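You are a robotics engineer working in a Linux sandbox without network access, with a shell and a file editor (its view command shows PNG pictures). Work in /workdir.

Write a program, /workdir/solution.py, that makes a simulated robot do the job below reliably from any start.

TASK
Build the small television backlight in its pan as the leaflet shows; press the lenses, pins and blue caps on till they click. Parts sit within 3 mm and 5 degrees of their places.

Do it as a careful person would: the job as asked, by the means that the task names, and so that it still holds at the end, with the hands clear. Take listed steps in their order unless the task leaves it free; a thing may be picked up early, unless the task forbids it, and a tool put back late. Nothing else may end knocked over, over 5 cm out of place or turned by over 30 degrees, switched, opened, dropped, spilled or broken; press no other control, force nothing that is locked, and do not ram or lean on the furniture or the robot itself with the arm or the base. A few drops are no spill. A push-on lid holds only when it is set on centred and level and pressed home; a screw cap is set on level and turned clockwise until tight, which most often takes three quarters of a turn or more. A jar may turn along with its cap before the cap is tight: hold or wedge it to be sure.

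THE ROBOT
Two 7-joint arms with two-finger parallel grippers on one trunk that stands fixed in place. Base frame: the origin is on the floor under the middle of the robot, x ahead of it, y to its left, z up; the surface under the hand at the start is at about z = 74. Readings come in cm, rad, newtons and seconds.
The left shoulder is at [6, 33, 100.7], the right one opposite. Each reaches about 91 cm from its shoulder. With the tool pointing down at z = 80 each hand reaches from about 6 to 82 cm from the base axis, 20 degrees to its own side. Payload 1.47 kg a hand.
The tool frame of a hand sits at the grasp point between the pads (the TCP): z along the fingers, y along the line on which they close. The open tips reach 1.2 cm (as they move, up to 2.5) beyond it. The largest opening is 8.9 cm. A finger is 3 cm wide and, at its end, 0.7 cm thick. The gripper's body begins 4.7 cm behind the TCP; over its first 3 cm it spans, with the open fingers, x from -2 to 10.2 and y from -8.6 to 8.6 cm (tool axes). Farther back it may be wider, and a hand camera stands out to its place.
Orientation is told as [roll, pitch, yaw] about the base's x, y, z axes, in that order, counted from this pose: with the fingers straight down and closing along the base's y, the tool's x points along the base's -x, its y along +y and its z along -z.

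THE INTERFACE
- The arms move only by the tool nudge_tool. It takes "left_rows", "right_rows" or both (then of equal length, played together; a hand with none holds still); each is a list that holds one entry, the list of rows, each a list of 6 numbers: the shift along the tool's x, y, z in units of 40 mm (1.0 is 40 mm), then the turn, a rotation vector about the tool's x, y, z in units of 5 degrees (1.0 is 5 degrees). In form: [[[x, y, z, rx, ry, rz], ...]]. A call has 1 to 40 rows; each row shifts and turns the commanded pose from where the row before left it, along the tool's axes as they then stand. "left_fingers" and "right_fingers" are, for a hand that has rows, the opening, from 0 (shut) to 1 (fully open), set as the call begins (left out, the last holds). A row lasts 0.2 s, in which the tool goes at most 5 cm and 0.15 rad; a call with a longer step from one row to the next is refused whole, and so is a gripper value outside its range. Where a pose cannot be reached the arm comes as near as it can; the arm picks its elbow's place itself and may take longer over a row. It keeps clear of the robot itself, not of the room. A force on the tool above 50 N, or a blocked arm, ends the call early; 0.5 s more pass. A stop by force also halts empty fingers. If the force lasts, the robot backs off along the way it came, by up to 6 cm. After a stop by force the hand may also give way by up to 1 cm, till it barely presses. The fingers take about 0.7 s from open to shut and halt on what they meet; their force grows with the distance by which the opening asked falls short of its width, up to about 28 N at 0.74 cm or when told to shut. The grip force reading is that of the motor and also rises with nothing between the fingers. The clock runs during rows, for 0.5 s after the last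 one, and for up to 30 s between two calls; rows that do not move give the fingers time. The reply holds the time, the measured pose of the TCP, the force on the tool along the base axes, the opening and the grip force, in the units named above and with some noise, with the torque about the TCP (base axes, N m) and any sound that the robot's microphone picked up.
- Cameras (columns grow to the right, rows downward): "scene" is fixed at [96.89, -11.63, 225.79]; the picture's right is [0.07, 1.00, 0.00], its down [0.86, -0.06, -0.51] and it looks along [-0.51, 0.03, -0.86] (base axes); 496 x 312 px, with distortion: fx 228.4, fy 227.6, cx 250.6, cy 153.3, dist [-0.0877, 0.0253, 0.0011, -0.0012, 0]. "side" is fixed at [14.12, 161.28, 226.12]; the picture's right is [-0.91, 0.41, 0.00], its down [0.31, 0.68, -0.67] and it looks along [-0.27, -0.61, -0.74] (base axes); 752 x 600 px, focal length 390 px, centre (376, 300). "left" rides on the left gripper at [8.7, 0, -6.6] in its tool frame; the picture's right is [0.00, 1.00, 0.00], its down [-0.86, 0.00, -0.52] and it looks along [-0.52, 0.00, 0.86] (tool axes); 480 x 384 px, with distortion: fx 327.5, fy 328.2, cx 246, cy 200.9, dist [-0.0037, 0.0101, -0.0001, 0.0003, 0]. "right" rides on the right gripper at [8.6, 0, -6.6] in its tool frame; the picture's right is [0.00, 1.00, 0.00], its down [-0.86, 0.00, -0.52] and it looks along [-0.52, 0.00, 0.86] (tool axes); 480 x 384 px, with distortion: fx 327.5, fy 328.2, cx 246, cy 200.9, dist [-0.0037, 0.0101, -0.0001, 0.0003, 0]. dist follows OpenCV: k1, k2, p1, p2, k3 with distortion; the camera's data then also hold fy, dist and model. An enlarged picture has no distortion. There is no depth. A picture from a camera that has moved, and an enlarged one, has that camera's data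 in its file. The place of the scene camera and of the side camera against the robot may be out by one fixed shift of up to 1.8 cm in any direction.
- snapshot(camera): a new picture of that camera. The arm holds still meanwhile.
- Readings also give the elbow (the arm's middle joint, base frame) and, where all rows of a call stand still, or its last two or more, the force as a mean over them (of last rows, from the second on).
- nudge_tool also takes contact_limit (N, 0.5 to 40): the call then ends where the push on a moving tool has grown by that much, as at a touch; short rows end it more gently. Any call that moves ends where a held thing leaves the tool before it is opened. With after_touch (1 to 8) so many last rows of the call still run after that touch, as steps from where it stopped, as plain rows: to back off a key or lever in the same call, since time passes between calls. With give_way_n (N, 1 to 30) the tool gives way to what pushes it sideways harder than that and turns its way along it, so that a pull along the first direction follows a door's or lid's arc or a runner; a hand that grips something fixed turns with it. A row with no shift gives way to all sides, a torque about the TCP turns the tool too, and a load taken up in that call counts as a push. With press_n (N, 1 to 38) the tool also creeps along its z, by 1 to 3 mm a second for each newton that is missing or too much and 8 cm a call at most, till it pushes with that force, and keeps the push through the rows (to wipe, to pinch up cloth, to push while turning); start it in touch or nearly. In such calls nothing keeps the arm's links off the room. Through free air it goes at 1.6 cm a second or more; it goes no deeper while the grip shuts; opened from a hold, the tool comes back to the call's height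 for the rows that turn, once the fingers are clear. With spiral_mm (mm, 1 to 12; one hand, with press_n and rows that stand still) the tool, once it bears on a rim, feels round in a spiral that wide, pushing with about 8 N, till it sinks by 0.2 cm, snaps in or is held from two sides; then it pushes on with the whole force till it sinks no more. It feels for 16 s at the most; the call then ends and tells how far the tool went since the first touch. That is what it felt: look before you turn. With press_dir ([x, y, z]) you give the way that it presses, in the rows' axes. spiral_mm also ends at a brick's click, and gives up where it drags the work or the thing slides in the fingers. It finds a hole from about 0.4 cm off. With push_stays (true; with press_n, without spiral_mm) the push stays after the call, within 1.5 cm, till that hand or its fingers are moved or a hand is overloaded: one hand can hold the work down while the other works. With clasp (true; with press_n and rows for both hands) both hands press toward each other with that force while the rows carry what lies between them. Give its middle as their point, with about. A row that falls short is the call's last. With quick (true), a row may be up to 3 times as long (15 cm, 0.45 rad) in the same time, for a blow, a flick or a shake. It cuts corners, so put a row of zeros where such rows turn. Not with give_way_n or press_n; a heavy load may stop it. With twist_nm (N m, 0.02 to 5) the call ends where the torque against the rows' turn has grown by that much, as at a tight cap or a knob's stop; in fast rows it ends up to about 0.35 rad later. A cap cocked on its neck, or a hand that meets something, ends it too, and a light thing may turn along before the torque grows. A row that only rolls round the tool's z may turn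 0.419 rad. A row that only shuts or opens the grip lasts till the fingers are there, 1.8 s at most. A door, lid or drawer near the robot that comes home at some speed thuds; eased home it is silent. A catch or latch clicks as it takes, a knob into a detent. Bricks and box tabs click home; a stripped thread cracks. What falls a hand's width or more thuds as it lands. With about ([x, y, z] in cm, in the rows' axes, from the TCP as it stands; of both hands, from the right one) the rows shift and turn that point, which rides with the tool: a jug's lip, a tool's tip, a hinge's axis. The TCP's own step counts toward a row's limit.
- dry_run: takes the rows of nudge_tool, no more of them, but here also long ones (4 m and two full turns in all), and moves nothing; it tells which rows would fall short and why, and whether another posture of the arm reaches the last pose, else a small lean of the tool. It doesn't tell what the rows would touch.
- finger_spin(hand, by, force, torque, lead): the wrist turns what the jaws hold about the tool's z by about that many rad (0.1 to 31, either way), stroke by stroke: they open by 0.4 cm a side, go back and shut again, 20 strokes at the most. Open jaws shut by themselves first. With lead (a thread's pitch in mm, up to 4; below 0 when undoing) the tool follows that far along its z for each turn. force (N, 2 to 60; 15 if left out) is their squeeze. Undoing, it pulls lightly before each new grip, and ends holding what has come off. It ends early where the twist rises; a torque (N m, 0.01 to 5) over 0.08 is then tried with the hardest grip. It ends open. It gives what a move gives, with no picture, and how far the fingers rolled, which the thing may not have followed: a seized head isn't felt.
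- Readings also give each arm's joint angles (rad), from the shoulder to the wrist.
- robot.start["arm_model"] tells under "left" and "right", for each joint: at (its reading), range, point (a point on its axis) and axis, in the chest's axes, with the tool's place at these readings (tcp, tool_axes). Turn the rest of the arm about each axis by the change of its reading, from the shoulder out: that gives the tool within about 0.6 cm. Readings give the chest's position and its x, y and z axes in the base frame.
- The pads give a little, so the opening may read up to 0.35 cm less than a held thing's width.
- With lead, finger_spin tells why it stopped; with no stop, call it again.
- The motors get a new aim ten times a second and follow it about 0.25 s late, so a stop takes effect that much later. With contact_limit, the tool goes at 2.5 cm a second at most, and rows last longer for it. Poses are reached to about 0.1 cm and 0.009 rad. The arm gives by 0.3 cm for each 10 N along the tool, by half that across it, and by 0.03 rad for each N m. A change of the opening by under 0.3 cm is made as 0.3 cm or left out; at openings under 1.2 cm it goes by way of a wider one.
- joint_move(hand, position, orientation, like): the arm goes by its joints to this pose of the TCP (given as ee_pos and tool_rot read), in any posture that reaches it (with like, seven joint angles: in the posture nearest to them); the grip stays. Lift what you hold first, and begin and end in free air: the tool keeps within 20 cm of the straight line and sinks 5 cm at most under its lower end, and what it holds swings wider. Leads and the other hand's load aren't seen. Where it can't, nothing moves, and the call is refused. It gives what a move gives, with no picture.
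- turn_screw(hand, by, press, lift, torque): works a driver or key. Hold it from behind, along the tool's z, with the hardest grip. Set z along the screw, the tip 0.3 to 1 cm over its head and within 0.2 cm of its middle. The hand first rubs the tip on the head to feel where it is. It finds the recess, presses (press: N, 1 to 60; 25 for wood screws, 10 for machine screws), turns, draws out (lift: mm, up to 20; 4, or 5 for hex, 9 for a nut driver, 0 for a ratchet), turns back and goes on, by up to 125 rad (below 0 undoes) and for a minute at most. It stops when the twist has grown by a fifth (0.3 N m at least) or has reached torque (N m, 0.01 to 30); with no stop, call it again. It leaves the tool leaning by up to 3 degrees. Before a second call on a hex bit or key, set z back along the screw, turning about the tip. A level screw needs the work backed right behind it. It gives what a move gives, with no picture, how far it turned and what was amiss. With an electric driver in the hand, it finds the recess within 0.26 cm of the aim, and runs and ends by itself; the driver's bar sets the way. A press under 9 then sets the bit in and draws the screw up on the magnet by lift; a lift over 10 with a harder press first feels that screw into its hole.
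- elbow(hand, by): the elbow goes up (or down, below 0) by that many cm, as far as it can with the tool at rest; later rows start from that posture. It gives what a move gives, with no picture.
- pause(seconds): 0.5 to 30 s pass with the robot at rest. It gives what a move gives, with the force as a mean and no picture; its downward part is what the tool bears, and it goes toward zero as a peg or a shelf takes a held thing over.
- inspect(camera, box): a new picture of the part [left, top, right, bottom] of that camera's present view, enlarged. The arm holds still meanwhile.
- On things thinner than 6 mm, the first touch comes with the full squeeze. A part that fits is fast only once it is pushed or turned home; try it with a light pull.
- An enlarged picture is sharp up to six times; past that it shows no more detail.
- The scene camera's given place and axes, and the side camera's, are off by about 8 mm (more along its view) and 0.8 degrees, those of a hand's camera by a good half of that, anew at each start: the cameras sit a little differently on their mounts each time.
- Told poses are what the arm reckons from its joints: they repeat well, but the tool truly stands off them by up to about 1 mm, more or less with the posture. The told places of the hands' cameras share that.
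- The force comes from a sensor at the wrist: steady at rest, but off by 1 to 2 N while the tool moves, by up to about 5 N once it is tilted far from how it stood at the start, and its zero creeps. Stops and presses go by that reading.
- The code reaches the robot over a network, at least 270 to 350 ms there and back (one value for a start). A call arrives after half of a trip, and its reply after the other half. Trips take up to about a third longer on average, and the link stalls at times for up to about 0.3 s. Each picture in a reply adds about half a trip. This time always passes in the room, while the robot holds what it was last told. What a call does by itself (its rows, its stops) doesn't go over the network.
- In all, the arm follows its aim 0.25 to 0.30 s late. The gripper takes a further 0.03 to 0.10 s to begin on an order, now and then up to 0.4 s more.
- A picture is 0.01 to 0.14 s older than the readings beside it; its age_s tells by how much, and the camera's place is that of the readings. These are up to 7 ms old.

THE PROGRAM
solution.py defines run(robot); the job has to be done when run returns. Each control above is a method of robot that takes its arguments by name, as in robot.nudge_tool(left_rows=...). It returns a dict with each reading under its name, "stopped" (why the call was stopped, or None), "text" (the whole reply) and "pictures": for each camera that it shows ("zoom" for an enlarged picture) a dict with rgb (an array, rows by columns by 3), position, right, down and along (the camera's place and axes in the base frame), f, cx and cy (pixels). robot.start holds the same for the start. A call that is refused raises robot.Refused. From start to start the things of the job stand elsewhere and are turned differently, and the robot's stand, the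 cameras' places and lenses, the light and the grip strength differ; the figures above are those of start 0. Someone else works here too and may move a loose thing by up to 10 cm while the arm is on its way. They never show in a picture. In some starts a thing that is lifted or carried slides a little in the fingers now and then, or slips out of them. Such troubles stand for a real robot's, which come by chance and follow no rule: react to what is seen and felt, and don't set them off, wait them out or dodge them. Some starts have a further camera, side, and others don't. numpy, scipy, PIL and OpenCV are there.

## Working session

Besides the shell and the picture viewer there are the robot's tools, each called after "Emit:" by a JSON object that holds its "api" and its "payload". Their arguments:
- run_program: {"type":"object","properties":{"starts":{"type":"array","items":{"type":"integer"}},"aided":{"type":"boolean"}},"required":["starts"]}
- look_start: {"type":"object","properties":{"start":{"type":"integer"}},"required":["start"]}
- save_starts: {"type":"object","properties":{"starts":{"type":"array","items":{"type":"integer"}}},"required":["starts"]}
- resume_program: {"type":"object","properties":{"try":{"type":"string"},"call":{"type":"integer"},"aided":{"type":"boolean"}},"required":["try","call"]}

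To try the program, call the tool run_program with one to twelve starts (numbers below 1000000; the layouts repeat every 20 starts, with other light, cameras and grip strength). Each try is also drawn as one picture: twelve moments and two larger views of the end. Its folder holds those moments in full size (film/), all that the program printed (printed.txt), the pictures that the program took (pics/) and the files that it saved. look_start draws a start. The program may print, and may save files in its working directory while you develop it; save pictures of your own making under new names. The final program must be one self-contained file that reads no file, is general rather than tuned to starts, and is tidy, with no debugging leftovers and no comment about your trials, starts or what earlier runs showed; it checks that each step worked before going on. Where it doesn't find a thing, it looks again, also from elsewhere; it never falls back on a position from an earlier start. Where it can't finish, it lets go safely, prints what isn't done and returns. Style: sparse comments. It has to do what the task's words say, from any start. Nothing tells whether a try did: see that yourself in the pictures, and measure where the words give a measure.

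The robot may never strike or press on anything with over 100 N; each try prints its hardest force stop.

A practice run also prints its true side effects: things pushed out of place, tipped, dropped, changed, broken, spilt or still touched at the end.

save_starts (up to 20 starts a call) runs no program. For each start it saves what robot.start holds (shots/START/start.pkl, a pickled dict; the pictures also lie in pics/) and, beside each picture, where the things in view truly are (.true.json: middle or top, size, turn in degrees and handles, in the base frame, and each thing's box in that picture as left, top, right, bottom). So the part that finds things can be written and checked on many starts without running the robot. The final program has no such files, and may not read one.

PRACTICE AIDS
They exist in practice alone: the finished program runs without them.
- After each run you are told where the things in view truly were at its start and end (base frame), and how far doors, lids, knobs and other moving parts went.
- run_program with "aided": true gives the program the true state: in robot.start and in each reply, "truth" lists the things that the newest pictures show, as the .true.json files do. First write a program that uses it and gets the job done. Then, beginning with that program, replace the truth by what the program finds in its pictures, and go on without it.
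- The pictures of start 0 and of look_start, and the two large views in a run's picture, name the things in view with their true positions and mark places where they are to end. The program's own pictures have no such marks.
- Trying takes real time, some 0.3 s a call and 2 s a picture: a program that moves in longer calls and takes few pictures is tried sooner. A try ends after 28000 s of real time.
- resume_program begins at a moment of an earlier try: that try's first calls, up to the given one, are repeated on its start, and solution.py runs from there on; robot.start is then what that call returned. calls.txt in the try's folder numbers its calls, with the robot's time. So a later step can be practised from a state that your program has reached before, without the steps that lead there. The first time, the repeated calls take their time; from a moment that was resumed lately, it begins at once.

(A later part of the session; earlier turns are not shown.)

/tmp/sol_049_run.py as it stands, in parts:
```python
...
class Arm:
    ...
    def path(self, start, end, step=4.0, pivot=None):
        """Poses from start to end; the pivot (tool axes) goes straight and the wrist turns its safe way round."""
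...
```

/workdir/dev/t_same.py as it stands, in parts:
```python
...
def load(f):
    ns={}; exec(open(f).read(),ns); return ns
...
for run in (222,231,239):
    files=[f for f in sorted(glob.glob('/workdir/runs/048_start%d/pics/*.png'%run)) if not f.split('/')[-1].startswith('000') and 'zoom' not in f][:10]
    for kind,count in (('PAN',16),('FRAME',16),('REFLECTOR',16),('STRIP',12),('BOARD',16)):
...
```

```bash
cd /workdir; for d in runs/049_start*; do echo $d; ls $d/film | tr '\n' ' '; echo; ls $d/pics | grep -c png; done; python3 - <<'E'
import json,glob
for f in sorted(glob.glob('runs/049_start240/pics/*_right.json'))[-16:]:
    j=json.load(open(f)); print(f[-16:], {k:j[k] for k in j if k in('position','along')})
E
```

```text
runs/049_start240
00_0s.png 01_38s.png 02_94s.png 03_124s.png 04_180s.png 05_251s.png 06_354s.png 07_488s.png 08_674s.png 09_796s.png 10_933s.png 11_1079s.png 
128
runs/049_start241
00_0s.png 01_39s.png 02_80s.png 03_122s.png 04_180s.png 05_230s.png 06_321s.png 07_398s.png 08_552s.png 09_755s.png 10_842s.png 11_958s.png 
118
runs/049_start243
00_0s.png 01_40s.png 02_91s.png 03_139s.png 04_204s.png 05_257s.png 06_364s.png 07_454s.png 08_629s.png 09_861s.png 10_957s.png 11_1089s.png 
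124
runs/049_start245
00_0s.png 01_41s.png 02_96s.png 03_150s.png 04_213s.png 05_308s.png 06_435s.png 07_600s.png 08_819s.png 09_959s.png 10_1125s.png 11_1273s.png 
136
runs/049_start247
00_0s.png 01_40s.png 02_99s.png 03_147s.png 04_209s.png 05_290s.png 06_455s.png 07_633s.png 08_822s.png 09_971s.png 10_1134s.png 11_1317s.png 
167
runs/049_start248
00_0s.png 01_39s.png 02_97s.png 03_138s.png 04_198s.png 05_273s.png 06_385s.png 07_529s.png 08_733s.png 09_856s.png 10_1006s.png 11_1122s.png 
131
runs/049_start250
00_0s.png 01_37s.png 02_87s.png 03_128s.png 04_186s.png 05_230s.png 06_324s.png 07_402s.png 08_563s.png 09_778s.png 10_865s.png 11_1004s.png 
129
runs/049_start252
00_0s.png 01_35s.png 02_79s.png 03_118s.png 04_166s.png 05_239s.png 06_301s.png 07_417s.png 08_580s.png 09_759s.png 10_843s.png 11_951s.png 
116
runs/049_start254
00_0s.png 01_39s.png 02_95s.png 03_151s.png 04_221s.png 05_308s.png 06_476s.png 07_652s.png 08_854s.png 09_1001s.png 10_1171s.png 11_1337s.png 
160
runs/049_start257
00_0s.png 01_38s.png 02_80s.png 03_124s.png 04_164s.png 05_233s.png 06_296s.png 07_411s.png 08_510s.png 09_703s.png 10_821s.png 11_944s.png 
121
s/198_right.json {'position': [72.22, -21.06, 88.9], 'along': [-0.2361, -0.1392, -0.9617]}
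s/226_right.json {'position': [75.55, -6.25, 88.66], 'along': [-0.1135, -0.2549, -0.9603]}
s/250_right.json {'position': [75.61, -12.64, 88.85], 'along': [-0.1327, -0.2463, -0.96]}
s/276_right.json {'position': [78.17, -22.89, 88.84], 'along': [-0.2709, -0.0452, -0.9616]}
s/410_right.json {'position': [72.52, -14.57, 90.83], 'along': [-0.0152, -0.0001, -0.9999]}
s/438_right.json {'position': [72.36, -21.06, 90.99], 'along': [-0.0123, 0.001, -0.9999]}
s/493_right.json {'position': [68.75, -17.37, 101.83], 'along': [-0.0546, 0.0002, -0.9985]}
s/495_right.json {'position': [68.37, -10.38, 107.77], 'along': [-0.0552, 0.0006, -0.9985]}
s/506_right.json {'position': [68.78, -17.12, 101.87], 'along': [-0.0568, -0.011, -0.9983]}
s/508_right.json {'position': [68.2, -10.02, 107.74], 'along': [-0.0565, -0.0108, -0.9984]}
s/538_right.json {'position': [80.69, -5.67, 93.81], 'along': [-0.1027, -0.0465, -0.9936]}
s/565_right.json {'position': [69.13, -4.72, 92.64], 'along': [-0.2607, -0.1104, -0.9591]}
s/590_right.json {'position': [80.23, -27.99, 93.62], 'along': [-0.1137, -0.014, -0.9934]}
s/624_right.json {'position': [66.91, -28.97, 93.82], 'along': [-0.0985, 0.0216, -0.9949]}
s/632_right.json {'position': [68.75, -17.67, 101.62], 'along': [-0.0652, 0.0015, -0.9979]}
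s/634_right.json {'position': [68.36, -10.59, 107.57], 'along': [-0.0653, 0.0016, -0.9979]}
```

```bash
cd /workdir; python3 - <<'E'
import json,glob,os
for d in sorted(glob.glob('runs/049_start*')):
    out=[]
    for f in sorted(glob.glob(d+'/pics/*.json')):
        b=os.path.basename(f)
        if 'true' in b: continue
        j=json.load(open(f))
        if 'position' in j and j['position'][2]>97 and ('right' in b or 'left' in b):
            out.append(f"{b[:-5]}({j['position'][2]:.0f})")
    print(d[-3:], ' '.join(out[-14:]))
E
```

```text
240 010_left(106) 014_left(106) 018_right(106) 021_right(106) 024_right(106) 026_right(106) 029_right(106) 031_right(106) 493_right(102) 495_right(108) 506_right(102) 508_right(108) 632_right(102) 634_right(108)
241 005_left(106) 008_left(106) 010_left(106) 013_left(106) 017_right(106) 019_right(106) 022_right(106) 024_right(106) 027_right(106) 029_right(106) 420_right(101) 422_right(107) 550_right(101) 552_right(107)
243 000_left(108) 000_right(112) 005_left(106) 008_left(106) 010_left(106) 013_left(106) 017_right(106) 019_right(106) 022_right(106) 024_right(106) 027_right(106) 029_right(106) 594_right(103) 596_right(109)
245 008_left(106) 010_left(106) 013_left(106) 017_right(106) 019_right(106) 022_right(106) 024_right(106) 027_right(106) 029_right(106) 093_right(105) 095_right(105) 098_right(105) 682_right(101) 684_right(107)
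247 523_left(107) 526_right(105) 528_right(105) 530_right(105) 532_right(105) 534_right(105) 537_right(105) 581_right(105) 583_right(105) 585_right(105) 600_right(101) 602_right(107) 756_right(101) 758_right(107)
248 013_left(106) 017_right(106) 019_right(106) 022_right(106) 024_right(106) 028_right(106) 031_right(106) 086_right(105) 088_right(105) 090_right(105) 609_right(101) 611_right(107) 636_right(101) 638_right(107)
250 028_right(106) 030_right(106) 440_left(106) 442_left(106) 444_left(106) 446_left(106) 450_right(106) 452_right(106) 454_right(106) 457_right(106) 460_right(106) 462_right(106) 608_right(102) 610_right(108)
252 000_left(112) 000_right(112) 005_left(106) 008_left(106) 010_left(106) 013_left(106) 017_right(106) 019_right(106) 022_right(106) 024_right(106) 027_right(106) 029_right(106) 563_left(102) 565_left(108)
254 031_right(106) 058_right(105) 060_right(105) 062_right(105) 150_right(105) 152_right(105) 154_right(105) 256_left(100) 259_left(99) 263_right(98) 600_right(101) 602_right(107) 752_left(102) 754_left(108)
257 008_left(106) 010_left(106) 013_left(106) 017_right(106) 019_right(106) 022_right(106) 024_right(106) 027_right(106) 029_right(106) 053_right(106) 056_right(106) 058_right(106) 563_left(102) 565_left(108)
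```

```bash
cd /workdir; python3 - <<'E'
import json,glob,os,cv2,numpy as np
rows=[]
for d in sorted(glob.glob('runs/049_start*')):
    c=[]
    for f in sorted(glob.glob(d+'/pics/*.json')):
        b=os.path.basename(f)
        if 'true' in b or not ('right' in b or 'left' in b): continue
        j=json.load(open(f))
        if j['along'][2]<-0.9985 and 88<j['position'][2]<94: c.append(f[:-5]+'.png')
    print(d,[os.path.basename(x) for x in c])
    ims=[]
    for p in c[-2:]:
        im=cv2.imread(p); cv2.putText(im,d[-3:]+' '+os.path.basename(p),(5,20),0,0.6,(0,0,255),2); ims.append(im)
    while len(ims)<2: ims.append(np.zeros((384,480,3),np.uint8))
    rows.append(np.hstack(ims))
m=np.vstack([np.hstack(rows[i:i+2]) for i in range(0,10,2)])
cv2.imwrite('out/m3.png',m)
E
```

```text
runs/049_start240 ['056_left.png', '120_left.png', '410_right.png', '438_right.png']
runs/049_start241 ['047_right.png', '074_right.png', '101_right.png', '326_right.png', '378_right.png']
runs/049_start243 ['052_left.png', '090_right.png', '134_right.png', '287_right.png', '373_right.png', '443_right.png']
runs/049_start245 ['054_left.png', '455_right.png', '472_right.png', '531_right.png']
runs/049_start247 ['207_right.png', '235_right.png', '453_right.png', '503_right.png']
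runs/049_start248 ['109_right.png', '160_right.png', '408_right.png', '458_right.png']
runs/049_start250 ['055_right.png', '084_right.png', '112_right.png', '243_right.png', '361_right.png', '428_right.png']
runs/049_start252 ['052_left.png', '080_right.png', '335_right.png', '389_right.png']
runs/049_start254 ['084_left.png', '097_left.png', '110_left.png', '172_right.png']
runs/049_start257 ['077_left.png', '105_left.png', '366_right.png']
```

View /workdir/out/m3.png

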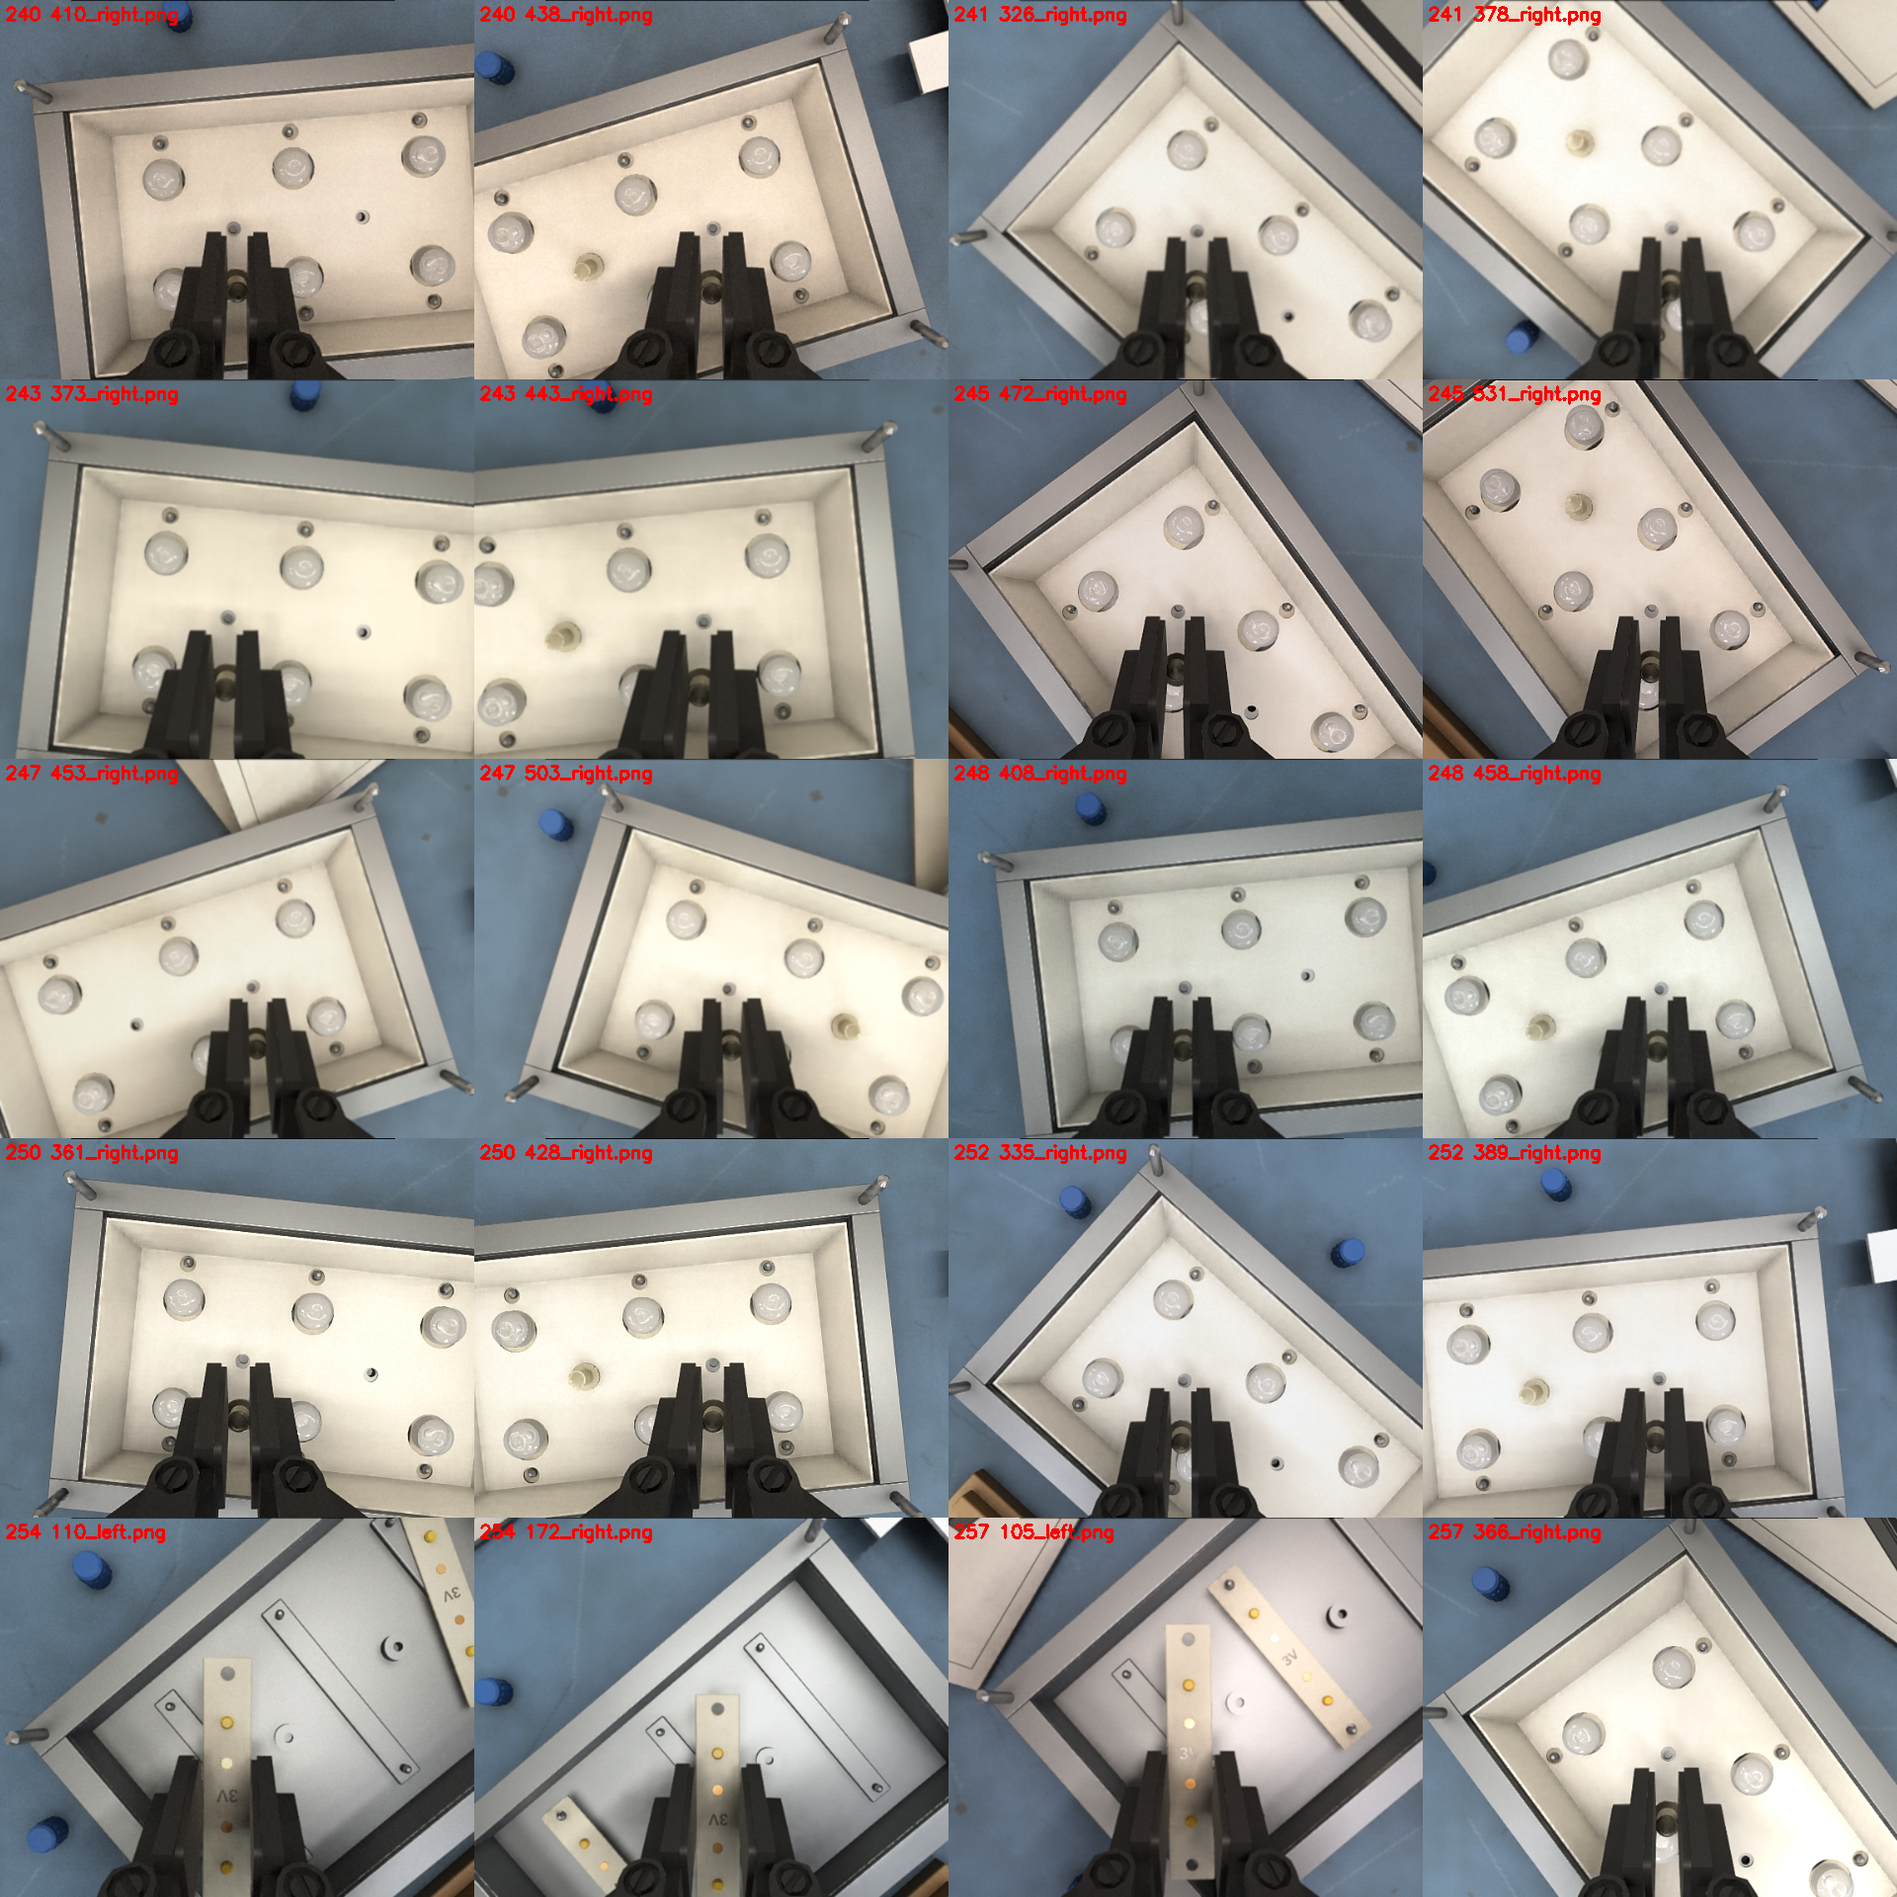

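```bash
cd /workdir; python3 - <<'E'
import json,glob,os,cv2,numpy as np
start={'240':438,'241':378,'243':443,'245':531,'247':503,'248':458,'250':428,'252':389,'254':505,'257':385}
rows=[]
for d in sorted(glob.glob('runs/049_start*')):
    k=d[-3:]
    ps=[p for p in sorted(glob.glob(d+'/pics/*.png')) if int(os.path.basename(p)[:3])>start[k]][:8]
    ims=[]
    for p in ps:
        im=cv2.imread(p); h,w=im.shape[:2]; s=min(240/w,200/h); im=cv2.resize(im,None,fx=s,fy=s,interpolation=cv2.INTER_AREA)
        t=np.zeros((200,240,3),np.uint8); t[:im.shape[0],:im.shape[1]]=im
        cv2.putText(t,k+' '+os.path.basename(p)[:-4],(3,14),0,0.45,(0,0,255),1); ims.append(t)
    rows.append(np.hstack(ims))
cv2.imwrite('out/m4.png',np.vstack(rows))
E
grep -n "def .*pin\|def fit_\|def press\|def seat" solution.py; cat runs/049_start254/printed.txt runs/049_start248/printed.txt
```

```text
863:def fit_round(views, kind, point, base, known=None):
1008:    def pinning(self, thing):
1257:    def press(self, force, rows, poses=(), **options):
1358:def pinch(rot, grip, avoid, edge=0, margin=0.1):
1446:def round_pinch(kind, lean, tilt, skew, waist, use, edge):
1733:def sweep(middle, shift, spin):
1739:def strip_touches(arms, thing, spin):
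2212:    def fit_part(self, thing):
strip: it slipped out of the fingers
strip: it isn't where it was seen
lens: it slipped out of the fingers
pin: the fingers didn't close on it
The backlight is built.
strip: it slipped out of the fingers
pin: the fingers didn't close on it
cap: there is no room for the fingers
The backlight is built.
```

View /workdir/out/m4.png

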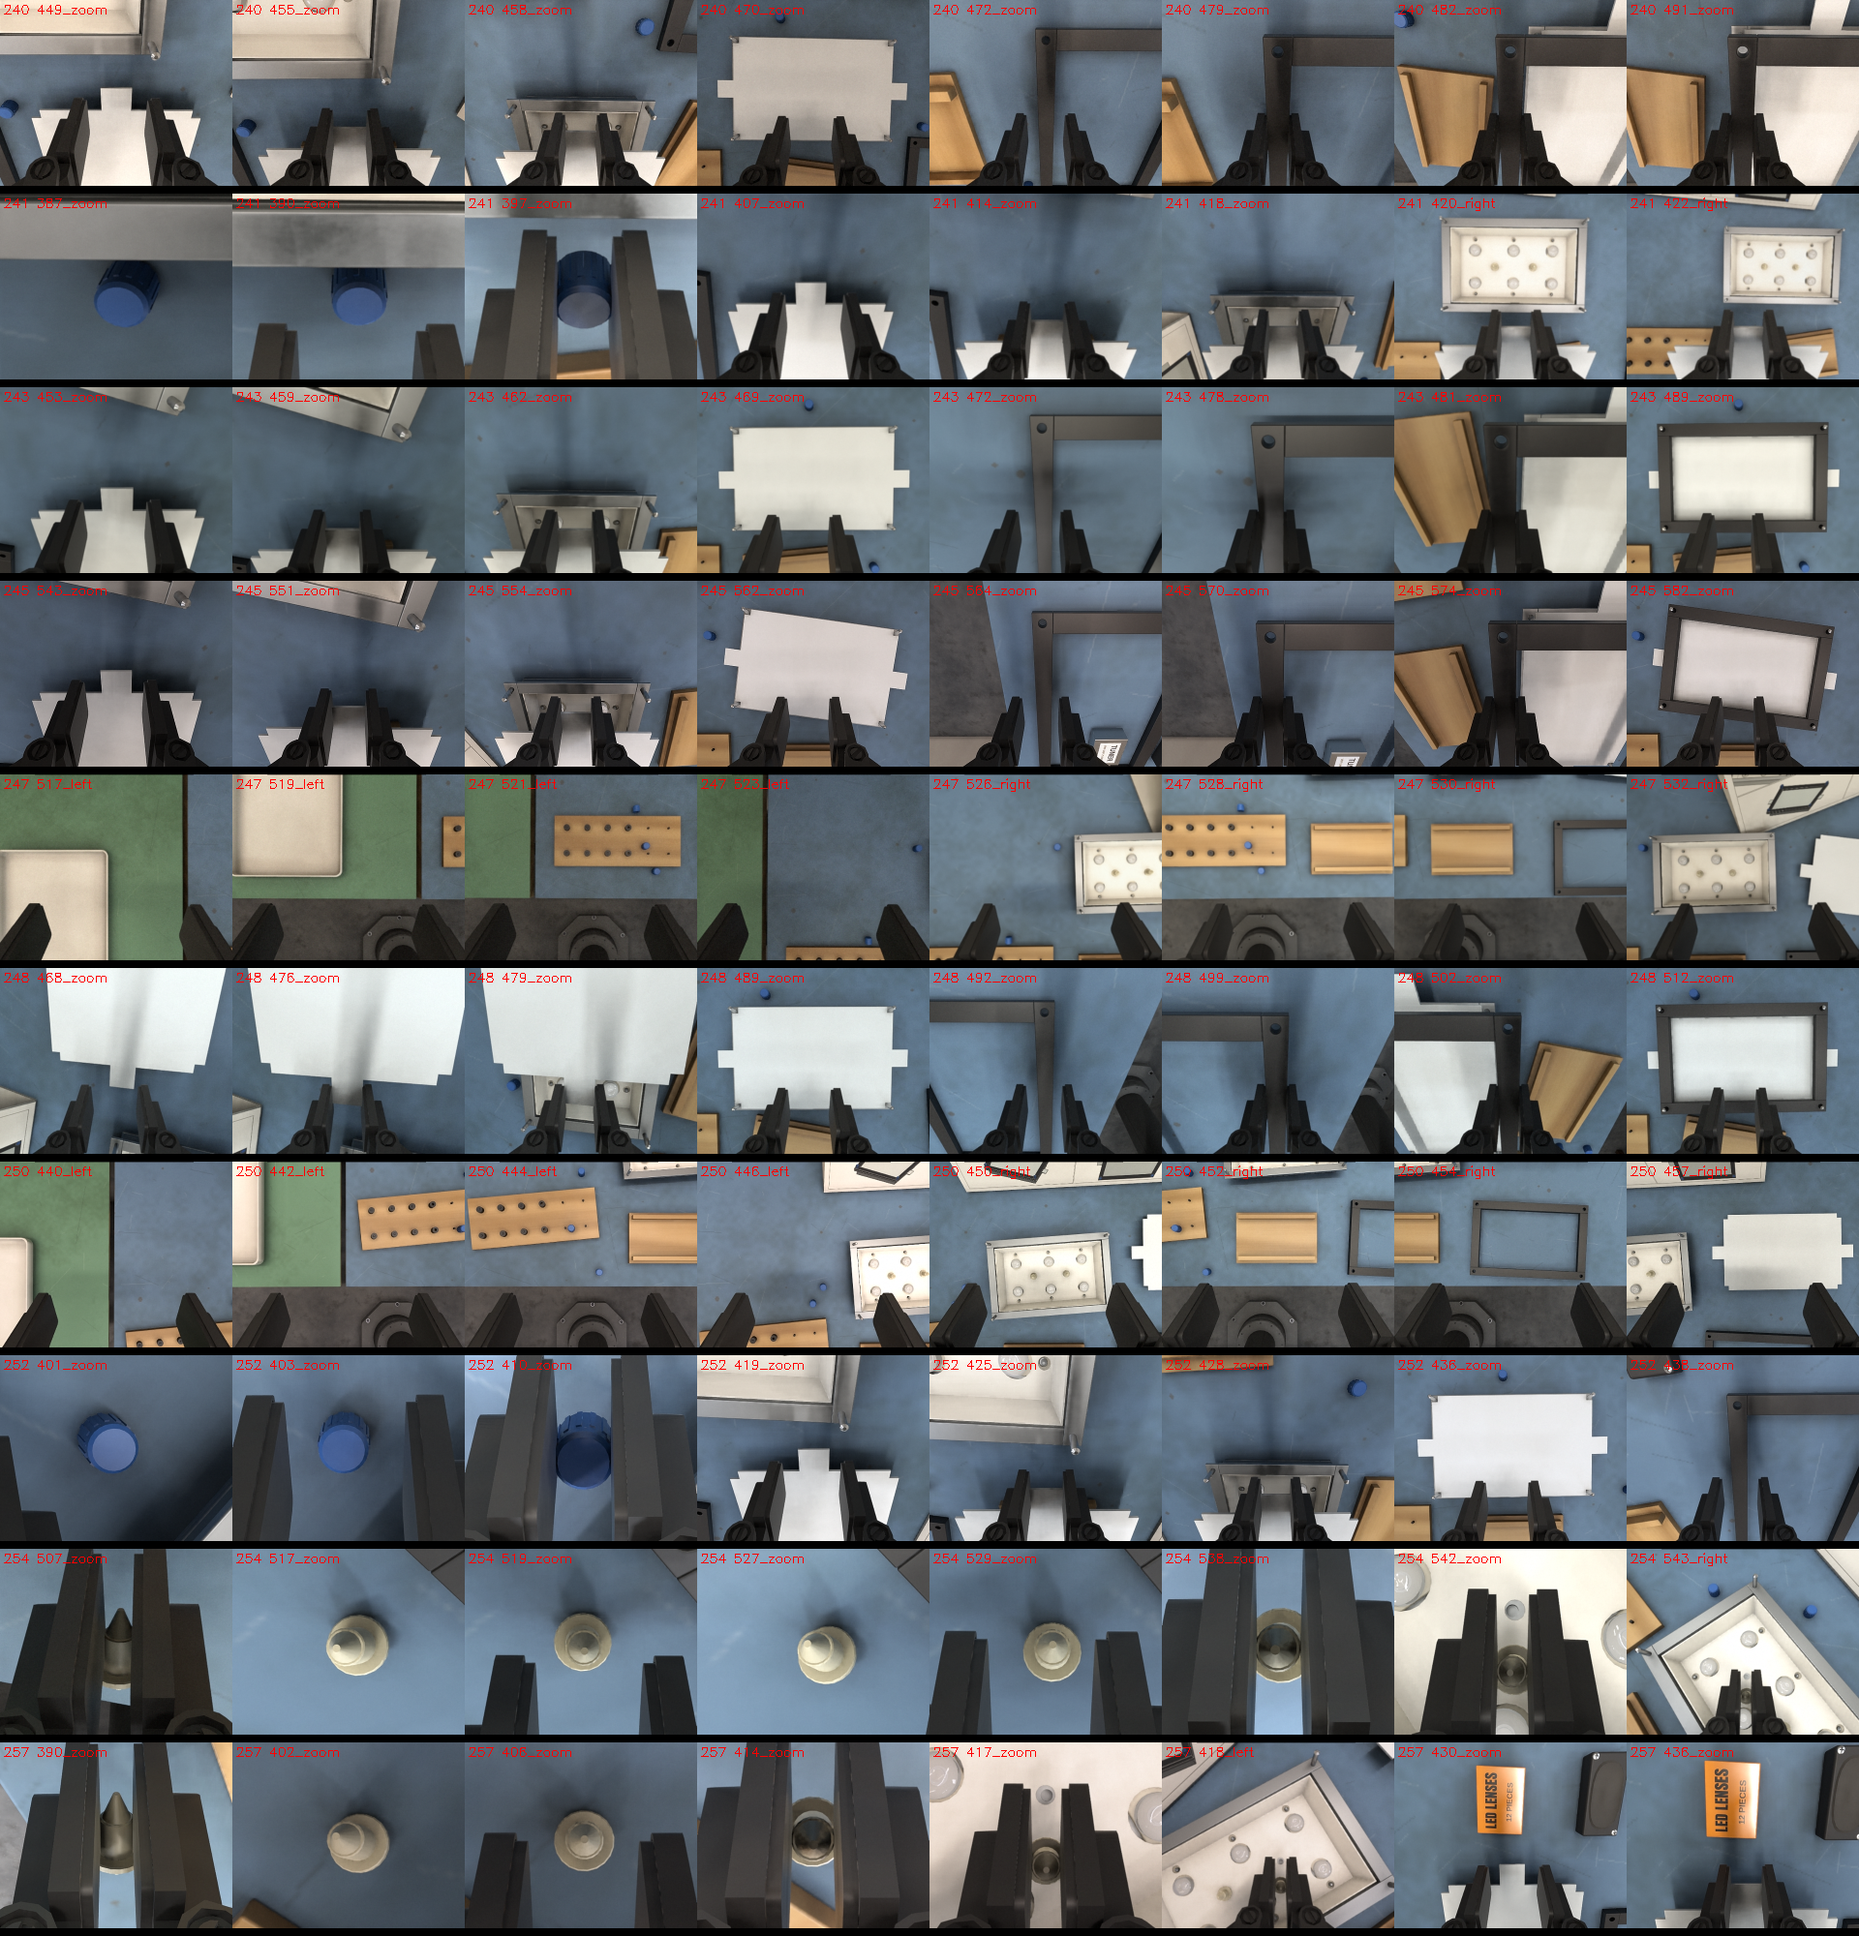

